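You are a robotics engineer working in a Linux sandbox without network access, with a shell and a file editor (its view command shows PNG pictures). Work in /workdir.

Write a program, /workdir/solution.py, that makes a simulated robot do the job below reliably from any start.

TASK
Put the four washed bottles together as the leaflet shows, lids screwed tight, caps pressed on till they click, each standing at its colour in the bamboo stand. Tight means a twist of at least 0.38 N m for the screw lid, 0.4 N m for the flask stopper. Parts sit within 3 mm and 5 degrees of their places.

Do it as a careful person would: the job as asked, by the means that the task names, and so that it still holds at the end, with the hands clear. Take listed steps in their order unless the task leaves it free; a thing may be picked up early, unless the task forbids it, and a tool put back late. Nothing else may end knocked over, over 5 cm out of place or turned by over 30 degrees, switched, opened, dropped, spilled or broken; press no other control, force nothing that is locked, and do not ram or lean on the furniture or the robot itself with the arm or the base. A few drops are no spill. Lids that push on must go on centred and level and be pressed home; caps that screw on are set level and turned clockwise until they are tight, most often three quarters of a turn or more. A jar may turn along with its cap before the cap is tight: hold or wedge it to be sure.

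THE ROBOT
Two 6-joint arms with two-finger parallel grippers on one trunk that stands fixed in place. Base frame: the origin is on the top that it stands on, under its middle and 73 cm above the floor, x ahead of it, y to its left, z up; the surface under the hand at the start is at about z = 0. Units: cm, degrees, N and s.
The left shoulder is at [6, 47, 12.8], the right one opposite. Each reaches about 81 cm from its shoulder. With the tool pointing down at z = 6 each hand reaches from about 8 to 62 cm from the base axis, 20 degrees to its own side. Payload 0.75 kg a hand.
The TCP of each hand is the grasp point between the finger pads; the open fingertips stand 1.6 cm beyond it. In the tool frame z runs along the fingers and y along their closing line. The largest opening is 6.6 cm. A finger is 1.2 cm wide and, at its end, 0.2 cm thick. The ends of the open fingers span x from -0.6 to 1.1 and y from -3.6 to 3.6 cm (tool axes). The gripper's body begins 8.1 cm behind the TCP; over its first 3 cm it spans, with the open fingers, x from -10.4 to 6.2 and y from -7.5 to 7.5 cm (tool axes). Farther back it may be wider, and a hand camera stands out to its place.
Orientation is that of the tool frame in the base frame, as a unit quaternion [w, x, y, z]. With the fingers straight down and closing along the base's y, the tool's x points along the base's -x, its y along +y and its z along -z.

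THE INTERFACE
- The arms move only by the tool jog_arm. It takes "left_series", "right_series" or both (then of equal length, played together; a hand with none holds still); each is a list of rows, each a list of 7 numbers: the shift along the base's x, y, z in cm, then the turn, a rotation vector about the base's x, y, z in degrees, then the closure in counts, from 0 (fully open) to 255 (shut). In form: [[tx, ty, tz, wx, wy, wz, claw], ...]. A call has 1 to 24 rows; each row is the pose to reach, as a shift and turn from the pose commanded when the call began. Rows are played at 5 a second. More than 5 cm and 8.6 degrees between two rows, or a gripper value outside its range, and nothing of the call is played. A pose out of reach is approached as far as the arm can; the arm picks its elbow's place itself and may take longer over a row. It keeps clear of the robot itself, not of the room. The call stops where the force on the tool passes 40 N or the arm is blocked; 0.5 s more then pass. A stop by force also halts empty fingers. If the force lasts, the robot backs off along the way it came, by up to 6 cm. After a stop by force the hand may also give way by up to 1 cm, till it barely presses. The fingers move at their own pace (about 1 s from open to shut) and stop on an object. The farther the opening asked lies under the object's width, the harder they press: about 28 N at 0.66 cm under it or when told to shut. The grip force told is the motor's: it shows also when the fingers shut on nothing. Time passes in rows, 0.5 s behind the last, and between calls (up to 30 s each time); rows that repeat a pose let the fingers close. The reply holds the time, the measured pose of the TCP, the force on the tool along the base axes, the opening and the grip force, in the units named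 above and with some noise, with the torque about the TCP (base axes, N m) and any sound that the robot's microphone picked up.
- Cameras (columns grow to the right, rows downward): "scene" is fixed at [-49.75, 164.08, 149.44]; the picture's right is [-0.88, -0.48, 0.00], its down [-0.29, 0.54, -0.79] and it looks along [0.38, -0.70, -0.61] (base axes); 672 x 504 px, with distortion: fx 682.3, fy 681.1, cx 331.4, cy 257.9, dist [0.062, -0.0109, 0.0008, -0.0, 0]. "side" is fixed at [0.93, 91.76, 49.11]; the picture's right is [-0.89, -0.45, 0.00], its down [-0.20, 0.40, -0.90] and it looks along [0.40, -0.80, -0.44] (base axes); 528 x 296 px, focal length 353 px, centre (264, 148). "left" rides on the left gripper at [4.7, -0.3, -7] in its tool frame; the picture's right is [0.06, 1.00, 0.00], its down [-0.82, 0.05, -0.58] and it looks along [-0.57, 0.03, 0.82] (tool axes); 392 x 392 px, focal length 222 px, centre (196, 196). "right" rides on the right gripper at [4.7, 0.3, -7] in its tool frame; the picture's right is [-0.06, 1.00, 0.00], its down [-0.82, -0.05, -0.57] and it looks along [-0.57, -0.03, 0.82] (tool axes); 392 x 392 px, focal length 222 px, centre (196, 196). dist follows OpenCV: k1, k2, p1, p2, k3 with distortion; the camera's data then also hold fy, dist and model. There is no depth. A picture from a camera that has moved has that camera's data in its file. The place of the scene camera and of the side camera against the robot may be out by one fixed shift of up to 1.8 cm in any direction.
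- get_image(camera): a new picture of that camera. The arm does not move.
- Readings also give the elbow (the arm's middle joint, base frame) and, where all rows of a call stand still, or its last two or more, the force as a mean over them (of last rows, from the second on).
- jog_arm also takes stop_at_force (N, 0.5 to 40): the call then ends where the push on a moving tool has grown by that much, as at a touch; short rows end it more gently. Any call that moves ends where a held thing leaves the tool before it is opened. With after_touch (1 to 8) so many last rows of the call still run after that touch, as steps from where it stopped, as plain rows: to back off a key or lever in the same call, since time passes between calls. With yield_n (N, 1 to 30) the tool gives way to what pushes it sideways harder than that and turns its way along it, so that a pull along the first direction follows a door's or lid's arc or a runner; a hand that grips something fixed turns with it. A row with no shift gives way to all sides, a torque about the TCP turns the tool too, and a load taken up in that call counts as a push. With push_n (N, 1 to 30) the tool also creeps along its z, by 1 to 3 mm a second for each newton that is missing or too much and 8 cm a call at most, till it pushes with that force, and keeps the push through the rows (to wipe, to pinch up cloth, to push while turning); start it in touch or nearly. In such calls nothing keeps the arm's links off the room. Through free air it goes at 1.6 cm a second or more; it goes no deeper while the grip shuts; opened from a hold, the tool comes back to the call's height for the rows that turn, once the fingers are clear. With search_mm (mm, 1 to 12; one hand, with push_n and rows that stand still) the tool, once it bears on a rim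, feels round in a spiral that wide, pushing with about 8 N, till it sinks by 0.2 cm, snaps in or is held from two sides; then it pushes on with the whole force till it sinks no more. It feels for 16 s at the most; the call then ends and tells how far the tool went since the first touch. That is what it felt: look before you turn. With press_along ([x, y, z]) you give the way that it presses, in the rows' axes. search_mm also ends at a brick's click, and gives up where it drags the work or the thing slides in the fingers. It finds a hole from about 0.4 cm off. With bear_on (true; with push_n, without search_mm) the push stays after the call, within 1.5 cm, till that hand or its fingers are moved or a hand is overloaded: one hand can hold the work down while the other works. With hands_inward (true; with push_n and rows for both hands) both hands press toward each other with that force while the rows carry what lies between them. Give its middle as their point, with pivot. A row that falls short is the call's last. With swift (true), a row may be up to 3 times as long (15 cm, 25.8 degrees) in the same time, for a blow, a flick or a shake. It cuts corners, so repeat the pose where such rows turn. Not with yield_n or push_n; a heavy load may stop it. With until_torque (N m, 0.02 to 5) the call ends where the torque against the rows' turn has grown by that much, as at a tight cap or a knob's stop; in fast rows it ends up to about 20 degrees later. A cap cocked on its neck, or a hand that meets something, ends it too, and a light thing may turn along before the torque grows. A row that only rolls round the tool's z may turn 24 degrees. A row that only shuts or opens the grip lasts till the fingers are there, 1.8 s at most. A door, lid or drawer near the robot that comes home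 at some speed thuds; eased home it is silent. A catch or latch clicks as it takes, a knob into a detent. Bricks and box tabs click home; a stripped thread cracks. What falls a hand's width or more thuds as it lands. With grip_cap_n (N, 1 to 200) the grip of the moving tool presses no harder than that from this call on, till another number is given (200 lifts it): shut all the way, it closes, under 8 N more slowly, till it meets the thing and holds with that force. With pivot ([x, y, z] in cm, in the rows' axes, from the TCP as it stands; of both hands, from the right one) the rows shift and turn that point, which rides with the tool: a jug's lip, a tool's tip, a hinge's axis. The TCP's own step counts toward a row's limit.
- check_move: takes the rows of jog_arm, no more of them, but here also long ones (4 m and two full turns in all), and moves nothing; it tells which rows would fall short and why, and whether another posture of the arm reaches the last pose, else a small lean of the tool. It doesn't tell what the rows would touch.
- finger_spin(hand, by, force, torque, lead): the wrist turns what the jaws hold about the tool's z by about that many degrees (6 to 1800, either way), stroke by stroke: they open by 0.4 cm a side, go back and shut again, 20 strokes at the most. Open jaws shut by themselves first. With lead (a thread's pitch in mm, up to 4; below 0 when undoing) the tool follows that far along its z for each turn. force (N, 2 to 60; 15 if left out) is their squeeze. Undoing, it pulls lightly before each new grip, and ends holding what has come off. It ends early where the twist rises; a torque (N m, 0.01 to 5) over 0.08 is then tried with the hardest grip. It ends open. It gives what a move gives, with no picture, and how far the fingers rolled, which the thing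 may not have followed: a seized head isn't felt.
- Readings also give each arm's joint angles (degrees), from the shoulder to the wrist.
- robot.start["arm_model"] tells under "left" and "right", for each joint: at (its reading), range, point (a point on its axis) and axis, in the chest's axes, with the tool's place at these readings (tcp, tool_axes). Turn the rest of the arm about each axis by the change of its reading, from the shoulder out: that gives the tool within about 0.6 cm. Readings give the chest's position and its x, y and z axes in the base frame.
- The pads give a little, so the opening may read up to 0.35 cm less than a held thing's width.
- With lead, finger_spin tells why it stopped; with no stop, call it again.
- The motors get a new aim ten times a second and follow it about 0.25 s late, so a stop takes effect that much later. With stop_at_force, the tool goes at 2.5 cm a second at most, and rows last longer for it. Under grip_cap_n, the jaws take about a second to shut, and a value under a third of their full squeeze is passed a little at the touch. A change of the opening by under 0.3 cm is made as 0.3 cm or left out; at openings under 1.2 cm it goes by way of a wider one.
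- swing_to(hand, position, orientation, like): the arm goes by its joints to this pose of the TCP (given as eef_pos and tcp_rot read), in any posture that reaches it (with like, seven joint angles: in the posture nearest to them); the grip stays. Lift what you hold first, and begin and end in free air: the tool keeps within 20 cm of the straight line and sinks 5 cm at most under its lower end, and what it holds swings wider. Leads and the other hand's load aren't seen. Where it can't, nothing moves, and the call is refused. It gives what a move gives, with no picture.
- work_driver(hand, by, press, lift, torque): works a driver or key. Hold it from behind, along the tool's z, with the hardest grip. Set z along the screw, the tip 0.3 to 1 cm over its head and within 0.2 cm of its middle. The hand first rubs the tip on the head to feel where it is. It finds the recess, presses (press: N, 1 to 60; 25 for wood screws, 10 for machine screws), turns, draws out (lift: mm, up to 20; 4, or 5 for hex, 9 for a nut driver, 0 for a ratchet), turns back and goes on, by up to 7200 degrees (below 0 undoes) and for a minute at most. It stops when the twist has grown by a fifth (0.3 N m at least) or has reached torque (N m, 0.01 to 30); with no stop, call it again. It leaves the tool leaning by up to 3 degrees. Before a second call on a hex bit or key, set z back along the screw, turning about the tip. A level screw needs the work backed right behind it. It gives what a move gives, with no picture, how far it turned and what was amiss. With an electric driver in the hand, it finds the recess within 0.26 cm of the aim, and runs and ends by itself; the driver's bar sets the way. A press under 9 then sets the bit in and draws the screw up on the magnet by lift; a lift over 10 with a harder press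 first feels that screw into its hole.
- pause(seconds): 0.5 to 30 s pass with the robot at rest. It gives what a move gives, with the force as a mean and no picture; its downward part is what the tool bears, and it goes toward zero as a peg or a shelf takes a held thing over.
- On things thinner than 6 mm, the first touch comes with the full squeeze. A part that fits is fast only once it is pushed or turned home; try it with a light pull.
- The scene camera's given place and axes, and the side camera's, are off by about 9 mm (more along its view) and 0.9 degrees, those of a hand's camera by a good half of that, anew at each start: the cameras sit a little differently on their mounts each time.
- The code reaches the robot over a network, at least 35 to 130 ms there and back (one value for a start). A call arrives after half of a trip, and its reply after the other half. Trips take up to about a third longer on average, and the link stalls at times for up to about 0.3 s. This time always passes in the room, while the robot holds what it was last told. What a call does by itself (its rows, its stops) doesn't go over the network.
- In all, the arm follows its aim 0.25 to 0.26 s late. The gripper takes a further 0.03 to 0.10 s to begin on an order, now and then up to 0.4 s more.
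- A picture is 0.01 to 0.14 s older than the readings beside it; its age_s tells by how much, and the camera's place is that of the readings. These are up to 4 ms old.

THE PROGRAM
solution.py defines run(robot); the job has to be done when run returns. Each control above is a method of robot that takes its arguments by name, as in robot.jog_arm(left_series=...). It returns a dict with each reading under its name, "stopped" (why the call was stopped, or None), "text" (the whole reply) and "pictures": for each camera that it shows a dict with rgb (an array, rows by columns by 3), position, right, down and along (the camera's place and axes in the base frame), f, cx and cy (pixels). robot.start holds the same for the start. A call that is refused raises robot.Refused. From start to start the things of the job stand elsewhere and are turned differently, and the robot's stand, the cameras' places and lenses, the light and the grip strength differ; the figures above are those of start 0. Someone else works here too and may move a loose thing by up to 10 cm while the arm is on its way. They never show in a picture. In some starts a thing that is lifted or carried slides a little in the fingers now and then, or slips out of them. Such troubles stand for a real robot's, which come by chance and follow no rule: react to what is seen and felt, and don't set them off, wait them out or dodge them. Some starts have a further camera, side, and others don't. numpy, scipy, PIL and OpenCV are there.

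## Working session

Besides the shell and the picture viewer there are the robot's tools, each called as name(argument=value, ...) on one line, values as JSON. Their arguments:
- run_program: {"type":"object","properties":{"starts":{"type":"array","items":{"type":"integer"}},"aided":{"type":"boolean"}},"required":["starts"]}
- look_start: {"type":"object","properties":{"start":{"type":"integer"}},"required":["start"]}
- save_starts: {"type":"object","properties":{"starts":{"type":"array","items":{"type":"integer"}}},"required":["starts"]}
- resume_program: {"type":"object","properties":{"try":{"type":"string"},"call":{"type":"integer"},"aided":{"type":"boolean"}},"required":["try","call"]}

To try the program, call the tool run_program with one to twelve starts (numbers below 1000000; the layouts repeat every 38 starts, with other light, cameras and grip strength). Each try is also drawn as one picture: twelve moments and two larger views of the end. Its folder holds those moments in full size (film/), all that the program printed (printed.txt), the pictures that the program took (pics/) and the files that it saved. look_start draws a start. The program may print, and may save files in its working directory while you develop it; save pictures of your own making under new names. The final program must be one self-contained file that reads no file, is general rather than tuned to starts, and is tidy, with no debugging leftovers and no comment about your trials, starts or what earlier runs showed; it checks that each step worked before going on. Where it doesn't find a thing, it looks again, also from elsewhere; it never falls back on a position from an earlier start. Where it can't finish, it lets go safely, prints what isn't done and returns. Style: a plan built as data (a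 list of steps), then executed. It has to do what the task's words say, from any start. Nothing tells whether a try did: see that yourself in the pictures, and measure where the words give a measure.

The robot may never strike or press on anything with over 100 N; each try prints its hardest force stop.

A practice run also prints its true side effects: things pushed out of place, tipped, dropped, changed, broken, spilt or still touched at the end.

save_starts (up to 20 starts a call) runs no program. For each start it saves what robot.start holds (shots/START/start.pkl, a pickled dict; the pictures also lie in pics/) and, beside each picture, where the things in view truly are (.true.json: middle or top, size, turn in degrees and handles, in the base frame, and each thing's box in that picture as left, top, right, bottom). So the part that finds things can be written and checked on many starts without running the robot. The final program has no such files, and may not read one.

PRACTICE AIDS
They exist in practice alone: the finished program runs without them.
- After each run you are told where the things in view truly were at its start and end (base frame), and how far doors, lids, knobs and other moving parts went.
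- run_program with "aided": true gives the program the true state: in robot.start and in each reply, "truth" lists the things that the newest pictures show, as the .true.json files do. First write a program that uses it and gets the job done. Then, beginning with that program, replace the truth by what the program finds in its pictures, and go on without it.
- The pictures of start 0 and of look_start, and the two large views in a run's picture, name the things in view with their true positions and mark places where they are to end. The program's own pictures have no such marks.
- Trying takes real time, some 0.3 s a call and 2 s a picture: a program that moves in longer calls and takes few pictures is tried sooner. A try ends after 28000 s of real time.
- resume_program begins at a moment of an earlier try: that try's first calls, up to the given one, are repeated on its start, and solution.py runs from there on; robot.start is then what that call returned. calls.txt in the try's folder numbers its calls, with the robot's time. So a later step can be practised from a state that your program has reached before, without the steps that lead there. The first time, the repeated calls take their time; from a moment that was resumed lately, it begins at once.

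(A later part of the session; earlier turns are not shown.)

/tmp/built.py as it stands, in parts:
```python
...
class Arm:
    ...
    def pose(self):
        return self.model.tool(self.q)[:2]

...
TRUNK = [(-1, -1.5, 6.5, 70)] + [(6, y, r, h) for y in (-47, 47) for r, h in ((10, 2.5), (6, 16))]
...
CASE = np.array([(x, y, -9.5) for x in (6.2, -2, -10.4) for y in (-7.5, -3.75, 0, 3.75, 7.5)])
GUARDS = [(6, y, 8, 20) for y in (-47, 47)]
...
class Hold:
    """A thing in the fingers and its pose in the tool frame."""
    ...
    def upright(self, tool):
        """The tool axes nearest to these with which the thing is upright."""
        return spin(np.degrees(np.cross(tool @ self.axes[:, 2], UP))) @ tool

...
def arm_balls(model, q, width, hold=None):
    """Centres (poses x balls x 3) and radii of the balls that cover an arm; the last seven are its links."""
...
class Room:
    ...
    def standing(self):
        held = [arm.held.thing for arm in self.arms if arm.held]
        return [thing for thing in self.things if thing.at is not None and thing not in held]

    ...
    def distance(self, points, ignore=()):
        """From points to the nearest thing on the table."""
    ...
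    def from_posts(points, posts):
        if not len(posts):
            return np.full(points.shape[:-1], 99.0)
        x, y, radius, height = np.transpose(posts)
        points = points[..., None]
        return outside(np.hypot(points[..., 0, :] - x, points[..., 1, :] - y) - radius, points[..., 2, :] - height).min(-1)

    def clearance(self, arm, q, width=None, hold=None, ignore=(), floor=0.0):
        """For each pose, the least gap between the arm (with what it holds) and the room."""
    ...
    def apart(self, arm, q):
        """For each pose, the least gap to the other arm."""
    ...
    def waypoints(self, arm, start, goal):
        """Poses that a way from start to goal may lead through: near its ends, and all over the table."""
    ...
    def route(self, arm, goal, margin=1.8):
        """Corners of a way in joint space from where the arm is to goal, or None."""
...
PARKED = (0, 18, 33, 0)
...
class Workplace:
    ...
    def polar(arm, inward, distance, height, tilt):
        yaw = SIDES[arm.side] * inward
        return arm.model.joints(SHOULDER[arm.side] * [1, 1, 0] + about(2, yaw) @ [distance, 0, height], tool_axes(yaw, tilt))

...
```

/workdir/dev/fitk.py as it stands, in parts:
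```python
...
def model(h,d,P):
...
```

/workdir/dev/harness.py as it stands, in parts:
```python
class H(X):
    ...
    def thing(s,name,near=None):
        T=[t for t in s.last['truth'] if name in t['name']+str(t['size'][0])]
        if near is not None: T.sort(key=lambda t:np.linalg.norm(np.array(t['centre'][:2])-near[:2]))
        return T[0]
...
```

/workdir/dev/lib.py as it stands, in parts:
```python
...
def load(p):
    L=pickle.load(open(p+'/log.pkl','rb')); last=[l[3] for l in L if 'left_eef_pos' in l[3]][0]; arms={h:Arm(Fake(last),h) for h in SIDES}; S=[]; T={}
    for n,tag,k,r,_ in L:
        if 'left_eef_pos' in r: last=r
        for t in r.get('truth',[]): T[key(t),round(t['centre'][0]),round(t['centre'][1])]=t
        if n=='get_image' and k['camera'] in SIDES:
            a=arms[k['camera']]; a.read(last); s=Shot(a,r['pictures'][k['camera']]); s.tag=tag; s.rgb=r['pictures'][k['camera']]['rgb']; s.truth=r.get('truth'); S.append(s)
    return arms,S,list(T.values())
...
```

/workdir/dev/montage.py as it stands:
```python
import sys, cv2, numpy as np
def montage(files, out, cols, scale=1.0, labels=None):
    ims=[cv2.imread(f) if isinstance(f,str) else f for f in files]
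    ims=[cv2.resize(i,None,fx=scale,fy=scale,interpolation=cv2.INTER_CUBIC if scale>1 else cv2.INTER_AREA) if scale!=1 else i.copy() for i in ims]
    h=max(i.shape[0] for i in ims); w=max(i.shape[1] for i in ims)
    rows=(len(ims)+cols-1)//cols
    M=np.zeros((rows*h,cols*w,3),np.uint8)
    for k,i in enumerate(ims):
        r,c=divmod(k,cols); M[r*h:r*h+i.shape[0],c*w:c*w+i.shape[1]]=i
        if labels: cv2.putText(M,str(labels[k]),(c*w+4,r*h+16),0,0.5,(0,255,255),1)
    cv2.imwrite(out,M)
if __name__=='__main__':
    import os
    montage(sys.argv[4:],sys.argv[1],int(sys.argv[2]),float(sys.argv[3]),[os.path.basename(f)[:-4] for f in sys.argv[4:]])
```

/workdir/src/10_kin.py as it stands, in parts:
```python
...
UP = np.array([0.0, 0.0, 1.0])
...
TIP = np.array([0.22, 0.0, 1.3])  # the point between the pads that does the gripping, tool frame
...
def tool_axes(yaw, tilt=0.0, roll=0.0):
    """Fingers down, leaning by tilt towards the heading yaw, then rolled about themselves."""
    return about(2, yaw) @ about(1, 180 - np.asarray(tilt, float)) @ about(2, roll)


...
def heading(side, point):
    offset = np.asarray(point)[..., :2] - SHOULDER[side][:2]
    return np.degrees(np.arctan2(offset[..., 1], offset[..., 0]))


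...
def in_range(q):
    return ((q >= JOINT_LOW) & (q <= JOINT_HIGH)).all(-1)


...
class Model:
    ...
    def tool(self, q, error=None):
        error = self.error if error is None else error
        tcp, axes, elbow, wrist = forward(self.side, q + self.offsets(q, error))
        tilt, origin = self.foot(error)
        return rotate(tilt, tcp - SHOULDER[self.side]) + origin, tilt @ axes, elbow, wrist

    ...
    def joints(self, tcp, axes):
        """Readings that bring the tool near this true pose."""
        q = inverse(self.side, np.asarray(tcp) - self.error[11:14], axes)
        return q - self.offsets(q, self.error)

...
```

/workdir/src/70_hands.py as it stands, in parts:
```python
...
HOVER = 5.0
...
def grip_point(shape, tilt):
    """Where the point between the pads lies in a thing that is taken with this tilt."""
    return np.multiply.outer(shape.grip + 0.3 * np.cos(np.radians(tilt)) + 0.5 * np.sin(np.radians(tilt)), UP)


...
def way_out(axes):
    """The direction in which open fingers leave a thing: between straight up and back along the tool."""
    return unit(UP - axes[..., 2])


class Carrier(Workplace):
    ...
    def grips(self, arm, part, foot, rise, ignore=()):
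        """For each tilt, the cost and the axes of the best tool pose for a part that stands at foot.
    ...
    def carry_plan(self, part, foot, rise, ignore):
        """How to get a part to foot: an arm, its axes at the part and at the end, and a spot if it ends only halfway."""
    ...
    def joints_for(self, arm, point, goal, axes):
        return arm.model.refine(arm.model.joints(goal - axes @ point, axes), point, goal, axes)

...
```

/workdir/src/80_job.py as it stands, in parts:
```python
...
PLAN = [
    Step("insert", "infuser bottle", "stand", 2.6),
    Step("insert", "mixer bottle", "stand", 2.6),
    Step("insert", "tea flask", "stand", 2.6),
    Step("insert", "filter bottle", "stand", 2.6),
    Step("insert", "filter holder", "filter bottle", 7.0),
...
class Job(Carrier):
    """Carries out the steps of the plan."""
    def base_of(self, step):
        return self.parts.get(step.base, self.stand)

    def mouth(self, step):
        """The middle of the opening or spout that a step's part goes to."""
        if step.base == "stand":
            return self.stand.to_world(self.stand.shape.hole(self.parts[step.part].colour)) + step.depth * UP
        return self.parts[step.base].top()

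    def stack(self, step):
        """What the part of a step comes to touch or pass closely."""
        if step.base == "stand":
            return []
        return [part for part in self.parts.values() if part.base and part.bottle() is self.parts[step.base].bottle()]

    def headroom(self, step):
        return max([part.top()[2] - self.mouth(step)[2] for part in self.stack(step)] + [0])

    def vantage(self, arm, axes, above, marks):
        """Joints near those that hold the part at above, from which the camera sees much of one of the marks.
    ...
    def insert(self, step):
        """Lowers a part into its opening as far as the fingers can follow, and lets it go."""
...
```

run_program(starts=[0,1,2,3,4,5,7,20], aided=true)

```text
start 0: the program ran to its end; ended at 196 s after 139 calls; force stops 0; side effects: wb yellow is still touched; picture: runs/030_start0/film.png
truly, at the start (base frame, cm): bamboo bottle stand middle [42.9, 5.3, 1.7], turned 83.0 degrees; infuser bottle middle [47.3, 30.8, 8.0], turned -159.0 degrees; fruit basket middle [21.5, -33.9, 4.9], turned 70.0 degrees; pip sieve middle [29.1, 12.2, 1.3], turned 6.0 degrees; mixer bottle middle [46.7, -32.9, 7.5], turned -81.0 degrees; wire mixing ball middle [23.7, 1.7, 1.8], turned -16.0 degrees; strainer middle [9.5, -20.5, 1.3], turned -157.0 degrees; tea flask middle [53.7, 40.6, 8.3], turned -115.0 degrees; tea basket middle [52.0, 50.9, 3.6], turned -179.0 degrees; filter bottle middle [69.4, -23.3, 8.5], turned 56.0 degrees; filter holder middle [42.2, 45.3, 4.1], turned -38.0 degrees; carbon filter middle [45.1, -42.2, 2.6], turned 30.0 degrees; screw lid middle [33.1, -33.7, 2.3], turned 72.0 degrees; spout cap middle [28.5, 28.2, 1.0], turned -81.0 degrees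; screw lid middle [38.4, 30.8, 2.2], turned 118.0 degrees; spout cap middle [29.3, -4.3, 1.0], turned 77.0 degrees
truly, at the end (base frame, cm): bamboo bottle stand middle [42.9, 5.3, 1.7], turned 83.0 degrees; infuser bottle middle [40.9, -7.9, 8.8], turned 161.0 degrees; fruit basket middle [21.5, -33.9, 4.9], turned 70.0 degrees; pip sieve middle [29.1, 12.2, 1.3], turned 6.0 degrees; mixer bottle middle [42.1, 0.8, 8.3], turned -47.0 degrees; wire mixing ball middle [23.7, 1.7, 1.8], turned -16.0 degrees; strainer middle [9.5, -20.5, 1.3], turned -157.0 degrees; tea flask middle [43.0, 10.0, 9.1], turned -153.0 degrees; tea basket middle [52.0, 50.9, 3.6], turned -179.0 degrees; filter bottle middle [69.4, -23.4, 12.0], turned 56.0 degrees; filter holder middle [42.2, 45.3, 4.1], turned -38.0 degrees; carbon filter middle [45.1, -42.2, 2.6], turned 30.0 degrees; screw lid middle [33.1, -33.7, 2.3], turned 72.0 degrees; spout cap middle [28.5, 28.2, 1.0], turned -81.0 degrees; screw lid middle [38.4, 30.8, 2.2], turned 118.0 degrees; spout cap middle [29.3, -4.3, 1.0], turned 77.0 degrees
136 (f"no free way for the {arm.side} arm")
<run_path>.Trouble: no free way for the right arm

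start 1: the program ran to its end; ended at 199 s after 147 calls; force stops 0; side effects: none; picture: runs/030_start1/film.png
truly, at the start (base frame, cm): bamboo bottle stand middle [39.6, 17.2, 1.7], turned -91.0 degrees; infuser bottle middle [40.5, 44.5, 8.0], turned 59.0 degrees; fruit basket middle [21.4, -32.3, 4.9], turned 63.0 degrees; pip sieve middle [28.8, 18.2, 1.3], turned -147.0 degrees; mixer bottle middle [41.8, -21.2, 7.5], turned -119.0 degrees; wire mixing ball middle [27.3, 30.9, 1.8], turned -50.0 degrees; strainer middle [10.4, -8.8, 1.3], turned 143.0 degrees; tea flask middle [56.1, 43.2, 8.3], turned -11.0 degrees; tea basket middle [20.6, 18.9, 3.6], turned 139.0 degrees; filter bottle middle [58.1, -13.5, 8.5], turned 45.0 degrees; filter holder middle [31.3, 41.0, 4.1], turned 179.0 degrees; carbon filter middle [30.0, -5.7, 2.6], turned -32.0 degrees; screw lid middle [29.9, -13.9, 2.3], turned -102.0 degrees; spout cap middle [13.0, 35.7, 1.0], turned -50.0 degrees; screw lid middle [31.0, 50.6, 2.2], turned -60.0 degrees; spout cap middle [29.2, 6.4, 1.0], turned -18.0 degrees
truly, at the end (base frame, cm): bamboo bottle stand middle [39.6, 17.2, 1.7], turned -91.0 degrees; infuser bottle middle [40.1, 30.7, 8.8], turned 37.0 degrees; fruit basket middle [21.4, -32.3, 4.9], turned 63.0 degrees; pip sieve middle [28.8, 18.2, 1.3], turned -147.0 degrees; mixer bottle middle [39.9, 21.7, 8.3], turned -51.0 degrees; wire mixing ball middle [27.3, 30.9, 1.8], turned -50.0 degrees; strainer middle [10.4, -8.8, 1.3], turned 143.0 degrees; tea flask middle [39.8, 12.6, 9.1], turned -55.0 degrees; tea basket middle [20.6, 18.9, 3.6], turned 139.0 degrees; filter bottle middle [57.9, -13.3, 8.5], turned 44.0 degrees; filter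 holder middle [31.3, 41.0, 4.1], turned 179.0 degrees; carbon filter middle [30.0, -5.7, 2.6], turned -32.0 degrees; screw lid middle [29.9, -13.9, 2.3], turned -102.0 degrees; spout cap middle [13.0, 35.7, 1.0], turned -50.0 degrees; screw lid middle [31.0, 50.6, 2.2], turned -60.0 degrees; spout cap middle [29.2, 6.4, 1.0], turned -18.0 degrees
144 ped out of the fingers")
<run_path>.Trouble: the filter bottle slipped out of the fingers

start 2: the program ran to its end; ended at 477 s after 343 calls; force stops 0; side effects: wb yellow lid is still touched; picture: runs/030_start2/film.png
truly, at the start (base frame, cm): bamboo bottle stand middle [37.2, 3.9, 1.7], turned -94.0 degrees; infuser bottle middle [67.8, 33.7, 8.0], turned -96.0 degrees; fruit basket middle [59.9, -28.4, 4.9], turned 108.0 degrees; pip sieve middle [25.5, 11.2, 1.3], turned 95.0 degrees; mixer bottle middle [42.1, -36.3, 7.5], turned -22.0 degrees; wire mixing ball middle [20.8, 18.7, 1.8], turned 79.0 degrees; strainer middle [29.5, -34.8, 1.3], turned 176.0 degrees; tea flask middle [20.1, 38.6, 8.3], turned -157.0 degrees; tea basket middle [47.2, 29.3, 3.6], turned -90.0 degrees; filter bottle middle [40.5, -24.2, 8.5], turned -94.0 degrees; filter holder middle [57.4, 33.9, 4.1], turned 173.0 degrees; carbon filter middle [48.2, -16.1, 2.6], turned 34.0 degrees; screw lid middle [31.5, -22.2, 2.3], turned 77.0 degrees; spout cap middle [27.8, 22.3, 1.0], turned -107.0 degrees; screw lid middle [32.8, 33.2, 2.2], turned -87.0 degrees; spout cap middle [20.6, 2.1, 1.0], turned 46.0 degrees
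truly, at the end (base frame, cm): bamboo bottle stand middle [37.2, 3.9, 1.7], turned -94.0 degrees; infuser bottle middle [38.4, 17.4, 8.8], turned -97.0 degrees; fruit basket middle [38.4, 17.4, 13.2], turned -159.0 degrees; pip sieve middle [38.4, 17.4, 18.4], turned 123.0 degrees; mixer bottle middle [37.8, 8.5, 8.3], turned 21.0 degrees; wire mixing ball middle [38.3, 8.7, 3.1], turned -140.0 degrees; strainer middle [37.8, 8.5, 15.7], turned -152.0 degrees; tea flask middle [37.1, -0.5, 9.1], turned 178.0 degrees; tea basket middle [37.1, -0.5, 14.9], turned -123.0 degrees; filter bottle middle [36.6, -9.4, 9.3], turned -75.0 degrees; filter holder middle [36.6, -9.4, 14.9], turned 123.0 degrees; carbon filter middle [36.7, -9.4, 18.0], turned 48.0 degrees; screw lid middle [31.5, -22.2, 2.3], turned 77.0 degrees; spout cap middle [27.8, 22.3, 1.0], turned -107.0 degrees; screw lid middle [32.8, 33.2, 2.2], turned -87.0 degrees; spout cap middle [20.6, 2.1, 1.0], turned 46.0 degrees
340 e(f"no free way for the {arm.side} arm")
<run_path>.Trouble: no free way for the left arm

start 3: the program ran to its end; ended at 1180 s after 852 calls; force stops 0; side effects: wb blue cap is still touched; picture: runs/030_start3/film.png
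truly, at the start (base frame, cm): bamboo bottle stand middle [36.9, 5.4, 1.7], turned 86.0 degrees; infuser bottle middle [52.0, 33.8, 8.0], turned 2.0 degrees; fruit basket middle [24.9, 8.4, 4.9], turned -18.0 degrees; pip sieve middle [7.6, 24.6, 1.3], turned -79.0 degrees; mixer bottle middle [50.1, -35.8, 7.5], turned 65.0 degrees; wire mixing ball middle [17.7, 13.9, 1.8], turned -157.0 degrees; strainer middle [34.4, -31.3, 1.3], turned -88.0 degrees; tea flask middle [22.4, 60.2, 8.3], turned -37.0 degrees; tea basket middle [28.5, 39.9, 3.6], turned 18.0 degrees; filter bottle middle [44.8, -19.7, 8.5], turned -96.0 degrees; filter holder middle [61.8, 41.2, 4.1], turned 105.0 degrees; carbon filter middle [36.9, -21.7, 2.6], turned -49.0 degrees; screw lid middle [15.7, -9.6, 2.3], turned -108.0 degrees; spout cap middle [19.7, 24.7, 1.0], turned -73.0 degrees; screw lid middle [41.0, 33.7, 2.2], turned -150.0 degrees; spout cap middle [27.3, 1.3, 1.0], turned 116.0 degrees
truly, at the end (base frame, cm): bamboo bottle stand middle [36.9, 5.4, 1.7], turned 86.0 degrees; infuser bottle middle [35.7, -8.1, 8.8], turned -91.0 degrees; fruit basket middle [35.7, -8.0, 13.1], turned -85.0 degrees; pip sieve middle [35.7, -7.9, 18.3], turned -101.0 degrees; mixer bottle middle [36.2, 0.8, 8.3], turned -106.0 degrees; wire mixing ball middle [36.9, 0.6, 3.0], turned 11.0 degrees; strainer middle [36.2, 0.8, 15.7], turned 88.0 degrees; tea flask middle [36.9, 9.8, 9.1], turned 109.0 degrees; tea basket middle [36.8, 9.8, 14.9], turned -140.0 degrees; filter bottle middle [37.5, 18.8, 9.3], turned -92.0 degrees; filter holder middle [37.5, 18.8, 14.9], turned 4.0 degrees; carbon filter middle [37.6, 18.7, 18.0], turned -50.0 degrees; screw lid middle [35.7, -8.1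, 17.8], turned 85.0 degrees; screw lid middle [36.2, 0.8, 16.7], turned -124.0 degrees; spout cap middle [35.7, 2.1, 19.9], turned 65.0 degrees; flask stopper middle [36.9, 9.8, 17.4], turned -34.0 degrees
849 rouble(f"the {step.part} does not go in")
<run_path>.Trouble: the blue cap does not go in

start 4: the program ran to its end; ended at 220 s after 161 calls; force stops 0; side effects: wb holder is still touched; picture: runs/030_start4/film.png
truly, at the start (base frame, cm): bamboo bottle stand middle [38.5, 2.8, 1.7], turned -91.0 degrees; infuser bottle middle [39.3, 38.3, 8.0], turned -176.0 degrees; fruit basket middle [39.7, -47.7, 4.9], turned 3.0 degrees; pip sieve middle [23.0, 1.7, 1.3], turned 57.0 degrees; mixer bottle middle [51.4, -37.9, 7.5], turned -154.0 degrees; wire mixing ball middle [45.8, 25.4, 1.8], turned -23.0 degrees; strainer middle [11.2, -10.5, 1.3], turned -9.0 degrees; tea flask middle [19.0, 26.1, 8.3], turned 72.0 degrees; tea basket middle [58.0, 38.8, 3.6], turned -149.0 degrees; filter bottle middle [40.2, -23.8, 8.5], turned 133.0 degrees; filter holder middle [49.0, 15.2, 4.1], turned 114.0 degrees; carbon filter middle [40.0, -33.6, 2.6], turned 180.0 degrees; screw lid middle [30.6, -27.0, 2.3], turned -105.0 degrees; spout cap middle [32.1, 32.8, 1.0], turned -108.0 degrees; screw lid middle [20.3, 35.2, 2.2], turned -120.0 degrees; spout cap middle [25.1, -6.2, 1.0], turned -70.0 degrees
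truly, at the end (base frame, cm): bamboo bottle stand middle [38.5, 2.8, 1.7], turned -91.0 degrees; infuser bottle middle [39.1, 16.2, 8.8], turned 153.0 degrees; fruit basket middle [39.7, -47.7, 4.9], turned 3.0 degrees; pip sieve middle [23.0, 1.7, 1.3], turned 57.0 degrees; mixer bottle middle [38.9, 7.4, 8.3], turned -107.0 degrees; wire mixing ball middle [45.8, 25.4, 1.8], turned -23.0 degrees; strainer middle [11.2, -10.5, 1.3], turned -9.0 degrees; tea flask middle [38.8, -1.8, 9.1], turned 89.0 degrees; tea basket middle [58.0, 38.8, 3.6], turned -149.0 degrees; filter bottle middle [38.5, -10.7, 9.3], turned 147.0 degrees; filter holder middle [49.2, 15.0, 7.5], turned 114.0 degrees; carbon filter middle [40.0, -33.6, 2.6], turned 180.0 degrees; screw lid middle [30.6, -27.0, 2.3], turned -105.0 degrees; spout cap middle [32.1, 32.8, 1.0], turned -108.0 degrees; screw lid middle [20.3, 35.2, 2.2], turned -120.0 degrees; spout cap middle [25.1, -6.2, 1.0], turned -70.0 degrees
158 e(f"no free way for the {arm.side} arm")
<run_path>.Trouble: no free way for the left arm

start 5: the program ran to its end; ended at 788 s after 572 calls; force stops 0; side effects: wb green lid is still touched; picture: runs/030_start5/film.png
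truly, at the start (base frame, cm): bamboo bottle stand middle [35.0, 4.2, 1.7], turned -94.0 degrees; infuser bottle middle [48.3, 30.8, 8.0], turned -109.0 degrees; fruit basket middle [36.2, -41.4, 4.9], turned 174.0 degrees; pip sieve middle [22.8, 8.5, 1.3], turned 51.0 degrees; mixer bottle middle [53.7, -37.5, 7.5], turned 148.0 degrees; wire mixing ball middle [47.7, 20.1, 1.8], turned -133.0 degrees; strainer middle [33.0, -34.2, 1.3], turned 8.0 degrees; tea flask middle [39.5, 40.0, 8.3], turned 124.0 degrees; tea basket middle [52.3, 41.3, 3.6], turned -90.0 degrees; filter bottle middle [61.1, -23.6, 8.5], turned -170.0 degrees; filter holder middle [10.9, 22.4, 4.1], turned -167.0 degrees; carbon filter middle [34.7, -22.5, 2.6], turned -53.0 degrees; screw lid middle [43.0, -29.5, 2.3], turned -116.0 degrees; spout cap middle [13.9, 12.8, 1.0], turned -30.0 degrees; screw lid middle [27.6, 35.7, 2.2], turned -18.0 degrees; spout cap middle [13.8, 0.9, 1.0], turned 64.0 degrees
truly, at the end (base frame, cm): bamboo bottle stand middle [35.0, 4.2, 1.7], turned -94.0 degrees; infuser bottle middle [36.2, 17.7, 8.8], turned -132.0 degrees; fruit basket middle [36.2, 17.8, 13.2], turned -98.0 degrees; mixer bottle middle [35.6, 8.7, 8.3], turned 134.0 degrees; strainer middle [35.7, 8.6, 15.7], turned -22.0 degrees; tea flask middle [35.1, -0.4, 9.1], turned 63.0 degrees; tea basket middle [35.1, -0.3, 14.9], turned -148.0 degrees; filter bottle middle [34.4, -9.4, 9.3], turned -180.0 degrees; filter holder middle [34.4, -9.4, 14.9], turned 120.0 degrees; carbon filter middle [34.4, -9.5, 18.0], turned -83.0 degrees; screw lid middle [43.2, -29.2, 5.7], turned -117.0 degrees; spout cap middle [13.9, 12.8, 1.0], turned -30.0 degrees; screw lid middle [35.6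, 8.7, 16.7], turned 171.0 degrees; spout cap middle [13.8, 0.9, 1.0], turned 64.0 degrees; flask stopper middle [35.1, -0.4, 17.4], turned -146.0 degrees; flask cup middle [62.6, 35.2, 1.7], turned -5.0 degrees
569 (f"no free way for the {arm.side} arm")
<run_path>.Trouble: no free way for the right arm

start 7: the program ran to its end; ended at 992 s after 746 calls; force stops 0; side effects: none; picture: runs/030_start7/film.png
truly, at the start (base frame, cm): bamboo bottle stand middle [37.3, -16.5, 1.7], turned -96.0 degrees; infuser bottle middle [49.0, 18.2, 8.0], turned 151.0 degrees; fruit basket middle [24.3, -53.6, 4.9], turned -67.0 degrees; pip sieve middle [23.0, 7.3, 1.3], turned -91.0 degrees; mixer bottle middle [44.2, -48.9, 7.5], turned -31.0 degrees; wire mixing ball middle [24.5, -9.1, 1.8], turned -33.0 degrees; strainer middle [13.9, -29.4, 1.3], turned 177.0 degrees; tea flask middle [58.2, 15.4, 8.3], turned 21.0 degrees; tea basket middle [12.9, 23.2, 3.6], turned 56.0 degrees; filter bottle middle [53.9, -44.5, 8.5], turned -97.0 degrees; filter holder middle [66.4, 19.8, 4.1], turned 109.0 degrees; carbon filter middle [40.6, -62.1, 2.6], turned -96.0 degrees; screw lid middle [34.4, -46.0, 2.3], turned -109.0 degrees; spout cap middle [35.2, 12.3, 1.0], turned -116.0 degrees; screw lid middle [32.6, 20.2, 2.2], turned -21.0 degrees; spout cap middle [24.4, -29.2, 1.0], turned 8.0 degrees
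truly, at the end (base frame, cm): bamboo bottle stand middle [37.4, -16.5, 1.7], turned -96.0 degrees; infuser bottle middle [39.2, -3.3, 8.8], turned 90.0 degrees; fruit basket middle [39.3, -3.2, 13.2], turned -34.0 degrees; pip sieve middle [39.3, -3.2, 18.3], turned -148.0 degrees; mixer bottle middle [38.1, -12.2, 8.3], turned -46.0 degrees; wire mixing ball middle [37.9, -11.5, 3.0], turned -149.0 degrees; strainer middle [38.1, -12.2, 15.7], turned 90.0 degrees; tea flask middle [37.1, -21.1, 9.1], turned 152.0 degrees; tea basket middle [37.1, -21.0, 14.9], turned -148.0 degrees; filter bottle middle [36.1, -30.0, 9.3], turned -115.0 degrees; filter holder middle [36.1, -30.0, 14.9], turned -27.0 degrees; carbon filter middle [36.2, -29.9, 18.0], turned -88.0 degrees; screw lid middle [39.2, -3.3, 17.8], turned 167.0 degrees; spout cap middle [39.2, -3.3, 19.6], turned -128.0 degrees; screw lid middle [38.1, -12.2, 16.7], turned 128.0 degrees; spout cap middle [38.1, -12.2, 18.4], turned -3.0 degrees
ALL DONE 746 992.4

start 20: the program ran to its end; ended at 502 s after 369 calls; force stops 0; side effects: wb yellow lid is still touched; picture: runs/030_start20/film.png
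truly, at the start (base frame, cm): bamboo bottle stand middle [43.6, 6.8, 1.7], turned -90.0 degrees; infuser bottle middle [44.3, 34.8, 8.0], turned -47.0 degrees; fruit basket middle [27.5, -31.2, 4.9], turned 18.0 degrees; pip sieve middle [38.4, -18.2, 1.3], turned -158.0 degrees; mixer bottle middle [55.6, -35.3, 7.5], turned 124.0 degrees; wire mixing ball middle [28.5, 9.2, 1.8], turned 88.0 degrees; strainer middle [35.2, -26.8, 1.3], turned -6.0 degrees; tea flask middle [62.5, 34.7, 8.3], turned -117.0 degrees; tea basket middle [33.4, 24.7, 3.6], turned 29.0 degrees; filter bottle middle [58.4, -25.8, 8.5], turned 147.0 degrees; filter holder middle [39.7, 46.3, 4.1], turned 167.0 degrees; carbon filter middle [32.6, -11.1, 2.6], turned 3.0 degrees; screw lid middle [23.5, -20.6, 2.3], turned -92.0 degrees; spout cap middle [15.9, 7.3, 1.0], turned -16.0 degrees; screw lid middle [21.7, 36.7, 2.2], turned 117.0 degrees; spout cap middle [19.3, -2.6, 1.0], turned 177.0 degrees
truly, at the end (base frame, cm): bamboo bottle stand middle [43.6, 6.8, 1.7], turned -90.0 degrees; infuser bottle middle [43.8, 20.3, 8.8], turned -65.0 degrees; fruit basket middle [43.8, 20.3, 13.2], turned 79.0 degrees; pip sieve middle [43.9, 20.3, 18.4], turned -68.0 degrees; mixer bottle middle [43.8, 11.3, 8.3], turned 162.0 degrees; wire mixing ball middle [43.7, 11.5, 3.0], turned 102.0 degrees; strainer middle [43.8, 11.2, 15.7], turned 49.0 degrees; tea flask middle [44.0, 2.4, 9.1], turned -154.0 degrees; tea basket middle [43.9, 2.5, 14.9], turned 19.0 degrees; filter bottle middle [43.9, -6.8, 9.3], turned 171.0 degrees; filter holder middle [43.9, -6.8, 14.9], turned 106.0 degrees; carbon filter middle [43.9, -6.8, 18.0], turned -2.0 degrees; screw lid middle [23.5,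 -20.6, 2.3], turned -92.0 degrees; spout cap middle [15.9, 7.3, 1.0], turned -16.0 degrees; screw lid middle [21.7, 36.7, 2.2], turned 117.0 degrees; spout cap middle [19.3, -2.6, 1.0], turned 177.0 degrees
366 e(f"no free way for the {arm.side} arm")
<run_path>.Trouble: no free way for the left arm
```

```bash
cd /workdir; for s in 0 2 4 5 20 1; do echo "--- $s"; tail -n 7 runs/030_start$s/notes.txt | cut -c1-150; done; echo --- 3; tail -n 26 runs/030_start3/notes.txt | cut -c1-170; tail -n 8 runs/030_start1/log.txt | cut -c1-330
```

```text
--- 0
 123  166.2 STEP filter bottle
 123  166.2 plan filter bottle 9.42 right 47.00 [17.00 8.00 0.00]
 126  174.3 measure filter bottle [-0.11 -0.01 0.03] 0.41 65.13 0.61 | true [0.42 0.17 -0.03] tilt 0 yaw 56.0
 133  180.1 measure filter bottle [-0.00 -0.00 0.05] 0.34 72.39 0.50 | true [0.42 0.17 -0.08] tilt 0 yaw 56.0
 134  182.1 gripped filter bottle 4.45 4.60 [0.18 -0.03 0.06]
 136  183.8 held filter bottle [-0.15 -0.01 0.06] [0.04 -0.54 -0.04] 0.58 | true [0.33 0.09 0.03] tilt 1 yaw 56.0
== state x call 136 cpu 29
--- 2
 329  450.1 STEP yellow lid
 329  450.1 plan yellow lid 7.97 left 47.00 None
 333  458.1 measure yellow lid [-0.16 0.05 0.21] 0.44 140.25 0.89 
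 337  461.9 measure yellow lid [0.08 -0.01 0.04] 0.49 111.53 0.77 
 338  463.8 gripped yellow lid 5.28 5.40 [0.02 -0.01 0.10]
 340  465.3 held yellow lid [0.08 0.00 -0.04] [0.01 0.55 -0.01] 0.81 
== state x call 340 cpu 43
--- 4
 148  195.3 STEP filter holder
 148  195.3 plan filter holder 7.52 left 8.00 [15.00 -1.00 0.00]
 151  204.1 measure filter holder [-0.12 0.00 0.04] 0.60 115.30 0.77 | true [-0.18 -0.23 -0.04] tilt 0 yaw 114.0
 155  207.5 measure filter holder [-0.01 0.01 -0.03] 0.53 148.79 0.77 | true [-0.18 -0.24 -0.01] tilt 0 yaw 114.0
 156  209.4 gripped filter holder 4.37 4.50 [0.01 0.08 -0.03]
 158  210.8 held filter holder [0.02 -0.01 0.01] [0.08 0.15 -0.01] 0.82 | true [-0.25 -0.28 -0.02] tilt 1 yaw 114.0
== state x call 158 cpu 30
--- 5
 560  765.2 STEP green lid
 560  765.2 plan green lid 3.09 right 8.00 [23.00 2.00 0.00]
 563  772.7 measure green lid [0.02 0.03 -0.02] 0.50 95.77 0.65 | true [-0.39 -0.17 0.02] tilt 0 yaw -116.0
 566  775.4 measure green lid [0.13 0.10 -0.02] 0.43 89.98 0.55 | true [-0.52 -0.26 0.04] tilt 0 yaw -116.0
 567  777.0 gripped green lid 5.43 5.60 [-0.11 -0.06 -0.13]
 569  778.4 held green lid [0.06 0.01 -0.09] [-0.12 0.62 0.02] 0.61 | true [-0.45 -0.14 0.02] tilt 0 yaw -117.0
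== state x call 569 cpu 47
--- 20
 356  477.0 STEP yellow lid
 356  477.0 plan yellow lid 8.54 left 47.00 None
 360  485.2 measure yellow lid [-0.03 -0.23 0.14] 0.48 129.46 0.80 
 363  488.1 measure yellow lid [0.07 0.09 0.08] 0.38 97.00 0.70 
 364  489.8 gripped yellow lid 5.26 5.40 [-0.01 -0.02 -0.17]
 366  491.2 held yellow lid [0.04 0.00 -0.01] [-0.01 1.16 0.02] 0.84 
== state x call 366 cpu 45
--- 1
 125  174.6 plan filter bottle 3.88 right 32.00 None
 128  182.4 measure filter bottle [-0.07 -0.03 0.02] 0.47 78.69 0.69 | true [-0.18 0.41 -0.02] tilt 0 yaw 45.0
 137  190.7 measure filter bottle [0.01 0.01 0.01] 0.46 91.25 0.63 | true [-0.20 0.40 -0.03] tilt 0 yaw 45.0
 142  194.3 measure filter bottle [-0.01 0.00 -0.02] 0.46 95.24 0.61 | true [-0.18 0.40 -0.00] tilt 0 yaw 45.0
 143  196.3 gripped filter bottle 4.45 4.60 [0.13 -0.09 0.14]
   ! 144 stopped in row 4 (right hand): the held thing left the tool; the comma 
== state x call 144 cpu 17
--- 3
 800 1121.0 press red cup 19 [0.20 -0.18 -3.69] [1.00 -1.30 18.30]
   ! 801 None heard: snap
 801 1122.5 press red cup 24 [0.10 -0.14 -3.88] [6.40 -7.40 24.70]
 806 1127.5 measure stopper [0.00 0.00 0.00] 0.00 0.00 0.00 
 806 1127.5 inspect red cup [0.03 -0.07 -0.06] 0.68 0.56 71.21 0.78 
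== state 17 call 806 cpu 50
 806 1127.5 STEP blue cap
 806 1127.5 plan blue cap 4.28 left 24.00 None
 809 1133.1 measure blue cap [0.20 0.05 -0.27] 0.48 55.90 0.81 | true [0.13 0.04 0.32] tilt 0 yaw 116.0
 813 1137.0 measure blue cap [0.02 -0.03 0.11] 0.41 71.34 0.71 | true [0.11 0.07 0.21] tilt 0 yaw 116.0
 814 1138.4 gripped blue cap 3.01 3.10 [-0.22 -0.03 -0.03]
 816 1139.8 held blue cap [0.04 0.00 0.00] [-0.02 0.38 0.01] 0.80 | true [0.05 0.07 0.13] tilt 0 yaw 116.0
 818 1144.4 held blue cap [0.01 0.00 -0.02] [-0.01 -0.07 0.00] 0.78 | true [0.24 0.32 0.19] tilt 0 yaw 64.0
 818 1144.4 measure blue lid [0.06 0.10 0.11] 0.44 73.36 0.65 | true [0.31 0.17 -0.06] tilt 0 yaw -131.0
 821 1146.5 held blue cap [0.00 0.00 -0.01] [-0.01 0.08 0.00] 0.79 | true [0.25 0.24 0.14] tilt 0 yaw 64.0
 821 1146.5 measure blue lid [-0.02 0.04 -0.06] 0.52 51.44 0.61 | true [0.33 0.14 -0.00] tilt 0 yaw -131.0
 822 1148.1 lower blue cap [0.02 0.01 0.77] [5.80 -9.50 5.90]
 825 1151.6 lower blue cap [0.07 -0.05 0.74] [3.90 -7.00 6.50]
 829 1155.9 lower blue cap [0.06 -0.01 0.82] [5.60 -8.20 4.90]
 832 1159.6 lower blue cap [0.17 -0.15 0.85] [4.90 -7.70 8.70]
 836 1163.8 lower blue cap [0.14 -0.12 0.75] [4.60 -8.70 5.30]
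 840 1168.4 lower blue cap [-0.01 -0.09 0.81] [6.30 -8.80 5.60]
 843 1172.0 lower blue cap [0.05 -0.09 0.81] [4.10 -8.20 6.80]
 846 1175.9 lower blue cap [0.16 -0.20 0.83] [4.70 -8.40 7.80]
 849 1179.7 lower blue cap [0.03 0.04 0.82] [4.00 -6.50 9.20]
== state x call 849 cpu 52
135 t189.8 jog_arm right rows 1 {} p [57.58, -13.71, 17.51] F [-0.3, 0.0, -3.7] T [0.12, -0.08, 0.02] w 6.6 None 
136 t190.7 jog_arm right rows 1 {} p [57.72, -13.63, 17.95] F [10.0, 6.1, 1.6] T [-0.08, 0.11, -0.06] w 6.6 None 
138 t191.8 jog_arm right rows 1 {} p [57.75, -13.8, 17.61] F [-8.4, -5.3, -4.4] T [0.05, -0.11, 0.01] w 6.6 None 
139 t192.6 jog_arm right rows 1 {} p [57.64, -13.62, 17.58] F [-0.8, 0.6, -1.5] T [-0.06, 0.06, 0.02] w 6.6 None 
140 t193.5 jog_arm right rows 1 {} p [57.78, -13.73, 17.66] F [4.8, 3.3, 0.0] T [-0.05, 0.14, 0.01] w 6.6 None 
141 t194.3 jog_arm right rows 1 {} p [57.58, -13.58, 17.64] F [-4.3, -1.8, -2.8] T [0.09, -0.14, -0.01] w 6.6 None 
143 t196.3 jog_arm right rows 1 {} p [57.63, -13.6, 17.87] F [1.5, 0.8, 0.4] T [0.02, 0.06, 0.01] w 4.45 None 
144 t198.2 jog_arm right rows 4 {} p [57.59, -13.66, 20.46] F [-5.6, -3.7, -3.2] T [0.05, -0.13, 0.02] w 0.0 stopped in row 4 (right hand): the held thing left the tool; the commanded pose is now the measured one stopped in row 4 (right hand): the held thing left the tool; the commanded pose is now the measured one
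```

```bash
cd /workdir && cat dev/lib.py; grep -h "   ! " runs/030_start*/notes.txt | cut -c1-110 | sed 's/[0-9]\+//' | sort | uniq -c
```

```text
import sys,glob,json,pickle,os,time
sys.path.insert(0,'/workdir/dev')
_src=''.join(open(f).read() for f in sorted(glob.glob('/workdir/src/*.py')))
open('/tmp/built.py','w').write(_src); exec(compile(_src,'/tmp/built.py','exec'))
from montage import montage
np.set_printoptions(precision=2,suppress=True,linewidth=190,floatmode='fixed',sign=' ')
def key(t):
    n=t['name']
    if n=='screw lid': n={5.6:'green lid',5.8:'blue lid',5.4:'yellow lid'}.get(t['size'][0],n)
    return n
def tours():
    D={}
    for p in sorted(glob.glob('/workdir/runs/01[56]_start*'))+sorted(glob.glob('/workdir/tours/*')):
        if os.path.exists(p+'/log.pkl'): D[int(p.split('start')[1])]=p
    return dict(sorted(D.items()))
class Fake:
    def __init__(s,r): s.start=r
def load(p):
    L=pickle.load(open(p+'/log.pkl','rb')); last=[l[3] for l in L if 'left_eef_pos' in l[3]][0]; arms={h:Arm(Fake(last),h) for h in SIDES}; S=[]; T={}
    for n,tag,k,r,_ in L:
        if 'left_eef_pos' in r: last=r
        for t in r.get('truth',[]): T[key(t),round(t['centre'][0]),round(t['centre'][1])]=t
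        if n=='get_image' and k['camera'] in SIDES:
            a=arms[k['camera']]; a.read(last); s=Shot(a,r['pictures'][k['camera']]); s.tag=tag; s.rgb=r['pictures'][k['camera']]['rgb']; s.truth=r.get('truth'); S.append(s)
    return arms,S,list(T.values())
def draw(shot,things,scale=1,others=None,crop=None):
    im=cv2.resize((255*np.clip(shot.image[...,::-1]*.75,0,1)**.8).astype(np.uint8),None,fx=scale,fy=scale,interpolation=cv2.INTER_CUBIC)
    for t in things:
        if t.at is None: continue
        for u in shot.pixels(visible_outline(shot,t,others if others is not None else [o for o in things if o.at is not None])[0]): cv2.circle(im,tuple(((u+.5)*scale).astype(int)),1 if scale>1.5 else 0,(255,0,255),-1)
    return np.ascontiguousarray(im[::-1,::-1])
      6    !  None heard: snap
      5    !  None heard: thud
      1    !  stopped in row 4 (right hand): the held thing left the tool; the comma 
```

```bash
cd /workdir && cat > dev/off.py <<'E'
from lib import *
class FR:
    def __init__(s):
        s.start=pickle.load(open(glob.glob('/workdir/shots/*/start.pkl')[0],'rb'))
def job_at(run,state='x',dbg=None):
    job=Job(FR()); S=pickle.load(open(f'/workdir/runs/{run}/state_{state}.pkl','rb'))
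    T={t.name:t for t in job.room.things}
    for n,(at,axes,base) in S['things'].items(): T[n].at,T[n].axes,T[n].base=at,axes,base and T[base]
    for a,(e,c,lag,held) in zip(job.arms,S['arms']):
        a.model.error=e; a.q=job.polar(a,*PARKED)
        if held: a.held=Hold(T[held[0]],held[1],held[2],.8)
    job.room.leaflet,job.room.clutter,job.room.span=S['room']
    if dbg:
        D=pickle.load(open(sorted(glob.glob(f'/workdir/runs/{run}/dbg/*.pkl'))[-1] if dbg=='last' else f'/workdir/runs/{run}/dbg/{dbg}.pkl','rb'))
        a=[a for a in job.arms if a.side==D['side']][0]; a.q,a.width=D['q'],D['width']; job.arm=a
    return job
E
cat > /tmp/t.py <<'E'
sys_=__import__('sys'); sys_.path.insert(0,'/workdir/dev')
from off import *
for s in (0,2,4,5,20):
    job=job_at(f'030_start{s}','x','last'); a=job.arm; h=a.held
    c,r=arm_balls(a.model,a.q,a.width,h)
    d=job.room.distance(c,[h.thing])[0]-r
    print(s,a.side,h.thing.name,'q',a.q,'clear',job.room.clearance(a,a.q,hold=h),'apart',job.room.apart(a,a.q),'argmin',d.argmin(),d.min(),'up',(a.pose()[1]@h.axes)[2,2], len(job.room.clutter))
    tcp,ax=a.pose()
    for up in (1,3,6,10,15,20): 
        q=a.model.joints(tcp+up*UP,ax); print('   ',up,in_range(q),job.room.clearance(a,q,hold=h) if in_range(q) else q,end='')
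    print()
E
python3 /tmp/t.py
```

```text
0 right filter bottle q [ 20.47  34.59  55.69   0.42  41.28   2.09] clear [ 2.75] apart [ 99.00] argmin 8 3.856163826732776 up 0.9999458941356935 26
    1 True [ 3.39]    3 True [ 4.09]    6 True [ 4.52]    10 False [ 20.46  47.43  12.61   0.47  71.85   2.05]    15 False [ nan  nan  nan  nan  nan  nan]    20 False [ nan  nan  nan  nan  nan  nan]
2 left yellow lid q [ 30.02  -0.79 143.39 -38.26  74.79 153.47] clear [ 2.53] apart [ 99.00] argmin 15 5.763879060296264 up 0.9999953369205512 42
    1 True [ 2.64]    3 True [ 3.66]    6 True [ 4.42]    10 True [ 5.63]    15 True [ 8.47]    20 True [ 11.03]
4 left filter holder q [ 33.07  39.76  52.47   9.18  88.65 -91.76] clear [ 2.14] apart [ 99.00] argmin 3 2.143139877560772 up 0.9999462272686244 22
    1 True [ 2.16]    3 True [ 2.26]    6 True [ 3.34]    10 False [ nan  nan  nan  nan  nan  nan]    15 False [ nan  nan  nan  nan  nan  nan]    20 False [ nan  nan  nan  nan  nan  nan]
5 right green lid q [  25.10   14.03  107.14    0.24   51.91    1.57] clear [ 3.07] apart [ 99.00] argmin 13 11.10851018455784 up 0.9999771044907511 20
    1 True [ 4.17]    3 True [ 6.17]    6 True [ 9.17]    10 True [ 12.56]    15 True [ 12.40]    20 True [ 12.41]
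20 left yellow lid q [ -15.19    8.82  130.29   42.63   74.73 -144.30] clear [ 3.14] apart [ 99.00] argmin 1 4.155936819674685 up 0.9997286857467325 19
    1 True [ 4.13]    3 True [ 4.67]    6 True [ 6.49]    10 True [ 9.17]    15 True [ 9.18]    20 True [ 9.19]
```

```bash
cd /workdir && cat > /tmp/t.py <<'E'
sys_=__import__('sys'); sys_.path.insert(0,'/workdir/dev')
from off import *
for s in (0,2,4,5,20):
    job=job_at(f'030_start{s}','x','last'); a=job.arm; h=a.held; part=h.thing
    step=[t for t in PLAN if t.part==part.name][0]
    keep=part.at.copy(); part.at=part.at*[1,1,0]; a.held=None
    lowest={0:2.5,4:6.15}.get(s,.8); high=job.headroom(step)+2.2
    arm,taking,leaving,spot=job.carry_plan(part,job.mouth(step)-lowest*UP,lowest+high,job.stack(step))
    a.held=h; part.at=keep
    if spot is None: q=job.vantage(a,h.upright(leaving),job.mouth(step)+high*UP,[job.base_of(step)])[0]
    else: q=job.joints_for(a,h.at,spot+3*UP,h.upright(leaving))
    print(s,arm.side,spot,'start',a.q,'goal',q,in_range(q),job.room.clearance(a,q,hold=h),job.room.apart(a,q))
    L=np.linspace(a.q,q,12); print('   line',job.room.clearance(a,L,hold=h),'\n   up',(a.model.tool(L)[1]@h.axes)[:,2,2])
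    t=time.time(); print('   routes',[ (lambda r: r and len(r))(job.room.route(a,q,m)) for m in (1.8,1.8,1.8,1.2,.8,.8)],round(time.time()-t,1))
    n=job.room.waypoints(a,a.q,q); print('   nodes',len(n),(job.room.clearance(a,n,hold=h)>1.8).sum())
E
python3 /tmp/t.py
```

```text
0 right [ 17.00   8.00   0.00] start [ 20.47  34.59  55.69   0.42  41.28   2.09] goal [ 78.58  11.44  92.11   0.83  28.19   2.01] True [ 2.49] [ 99.00]
   line [ 2.75 -0.07 -4.55 -5.90 -1.91 -0.06 -2.34 -0.93  1.86  0.87  1.98  2.49] 
   up [ 1.00  1.00  1.00  1.00  1.00  1.00  1.00  1.00  1.00  1.00  1.00  1.00]
   routes [None, None, None, None, None, None] 13.8
   nodes 194 138Traceback (most recent call last):
  File "/tmp/t.py", line 8, in <module>
    arm,taking,leaving,spot=job.carry_plan(part,job.mouth(step)-lowest*UP,lowest+high,job.stack(step))
                            ~~~~~~~~~~~~~~^^^^^^^^^^^^^^^^^^^^^^^^^^^^^^^^^^^^^^^^^^^^^^^^^^^^^^^^^^^^
  File "/tmp/built.py", line 1529, in carry_plan
    raise Trouble(f"the {part.name} cannot be reached")
lib.Trouble: the yellow lid cannot be reached
```

```bash
cd /workdir && cat > /tmp/t.py <<'E'
sys_=__import__('sys'); sys_.path.insert(0,'/workdir/dev')
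from off import *
for s in (2,20):
    job=job_at(f'030_start{s}','11'); part=job.parts['yellow lid']; print(part.at)
    for t in job.room.standing():
        if np.linalg.norm(t.at-part.at)<18: print('  ',t.name,t.at)
    for a in job.arms: print(a.side,job.grips(a,part,part.at,3)[0])
    a=job.arms[0]; shape=part.shape; foot=part.at
    for tilt in (0,16,32,47):
      for turn in (0,45,-45,90,-90,120,-120):
        axes=tool_axes(heading(a.side,foot)+turn,tilt); tcp=foot+grip_point(shape,tilt)-axes@TIP
        q=np.array([a.model.joints(tcp+l,axes) for l in (0*UP,HOVER*way_out(axes))])
        if in_range(q).all():
            c,r=arm_balls(a.model,q,6.6); tcp_,ax=a.model.tool(q)[:2]
            print('   ',tilt,turn,'things %.1f trunk %.1f guard %.1f'%((job.room.distance(c,[part])-r).min(),(job.room.from_posts(c[:,:-7],TRUNK)-r[:-7]).min(),job.room.from_posts(CASE@np.swapaxes(ax,1,2)+tcp_[:,None],GUARDS).min()))
        else: print('   ',tilt,turn,q[0].round())
    break
E
python3 /tmp/t.py
```

```text
[ 23.69  50.96   0.00]
   yellow lid [ 23.69  50.96   0.00]
   red cup [ 39.91  56.92   0.00]
left [ 0.70  0.11  2.11  2.90  3.80  4.52  5.07]
right [ inf  inf  inf  inf  inf  inf  inf]
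    0 0 things 9.4 trunk 5.6 guard 4.1
    0 45 things 9.6 trunk 4.2 guard 0.7
    0 -45 things 8.6 trunk 4.2 guard 0.7
    0 90 things 7.7 trunk 2.5 guard 2.8
    0 -90 things 7.8 trunk 2.5 guard 2.8
    0 120 things 8.4 trunk 3.1 guard 0.3
    0 -120 things 9.2 trunk 3.0 guard 0.3
    16 0 things 10.7 trunk 1.8 guard 0.7
    16 45 things 10.0 trunk 3.3 guard -1.7
    16 -45 things 9.7 trunk 3.3 guard -1.7
    16 90 things 8.0 trunk 2.6 guard 2.7
    16 -90 things 7.6 trunk 2.6 guard 2.7
    16 120 things 7.7 trunk 3.6 guard 0.4
    16 -120 things 8.0 trunk 3.6 guard 0.4
    32 0 things 11.2 trunk -2.2 guard -2.1
    32 45 things 8.8 trunk 0.8 guard -2.6
    32 -45 things 14.9 trunk 0.8 guard -2.7
    32 90 things 6.7 trunk 2.6 guard 2.9
    32 -90 things 7.5 trunk 2.5 guard 2.9
    32 120 things 6.9 trunk 4.0 guard 2.0
    32 -120 things 6.5 trunk 4.0 guard 2.1
    47 0 [ -7.00 -48.00 184.00  58.00  -5.00 -57.00]
    47 45 things 7.4 trunk -0.7 guard -2.6
    47 -45 things 15.0 trunk -0.6 guard -2.7
    47 90 things 3.7 trunk 2.3 guard 2.7
    47 -90 things 7.4 trunk 2.3 guard 2.7
    47 120 things 3.9 trunk 4.4 guard 4.7
    47 -120 things 5.1 trunk 4.3 guard 4.7
```

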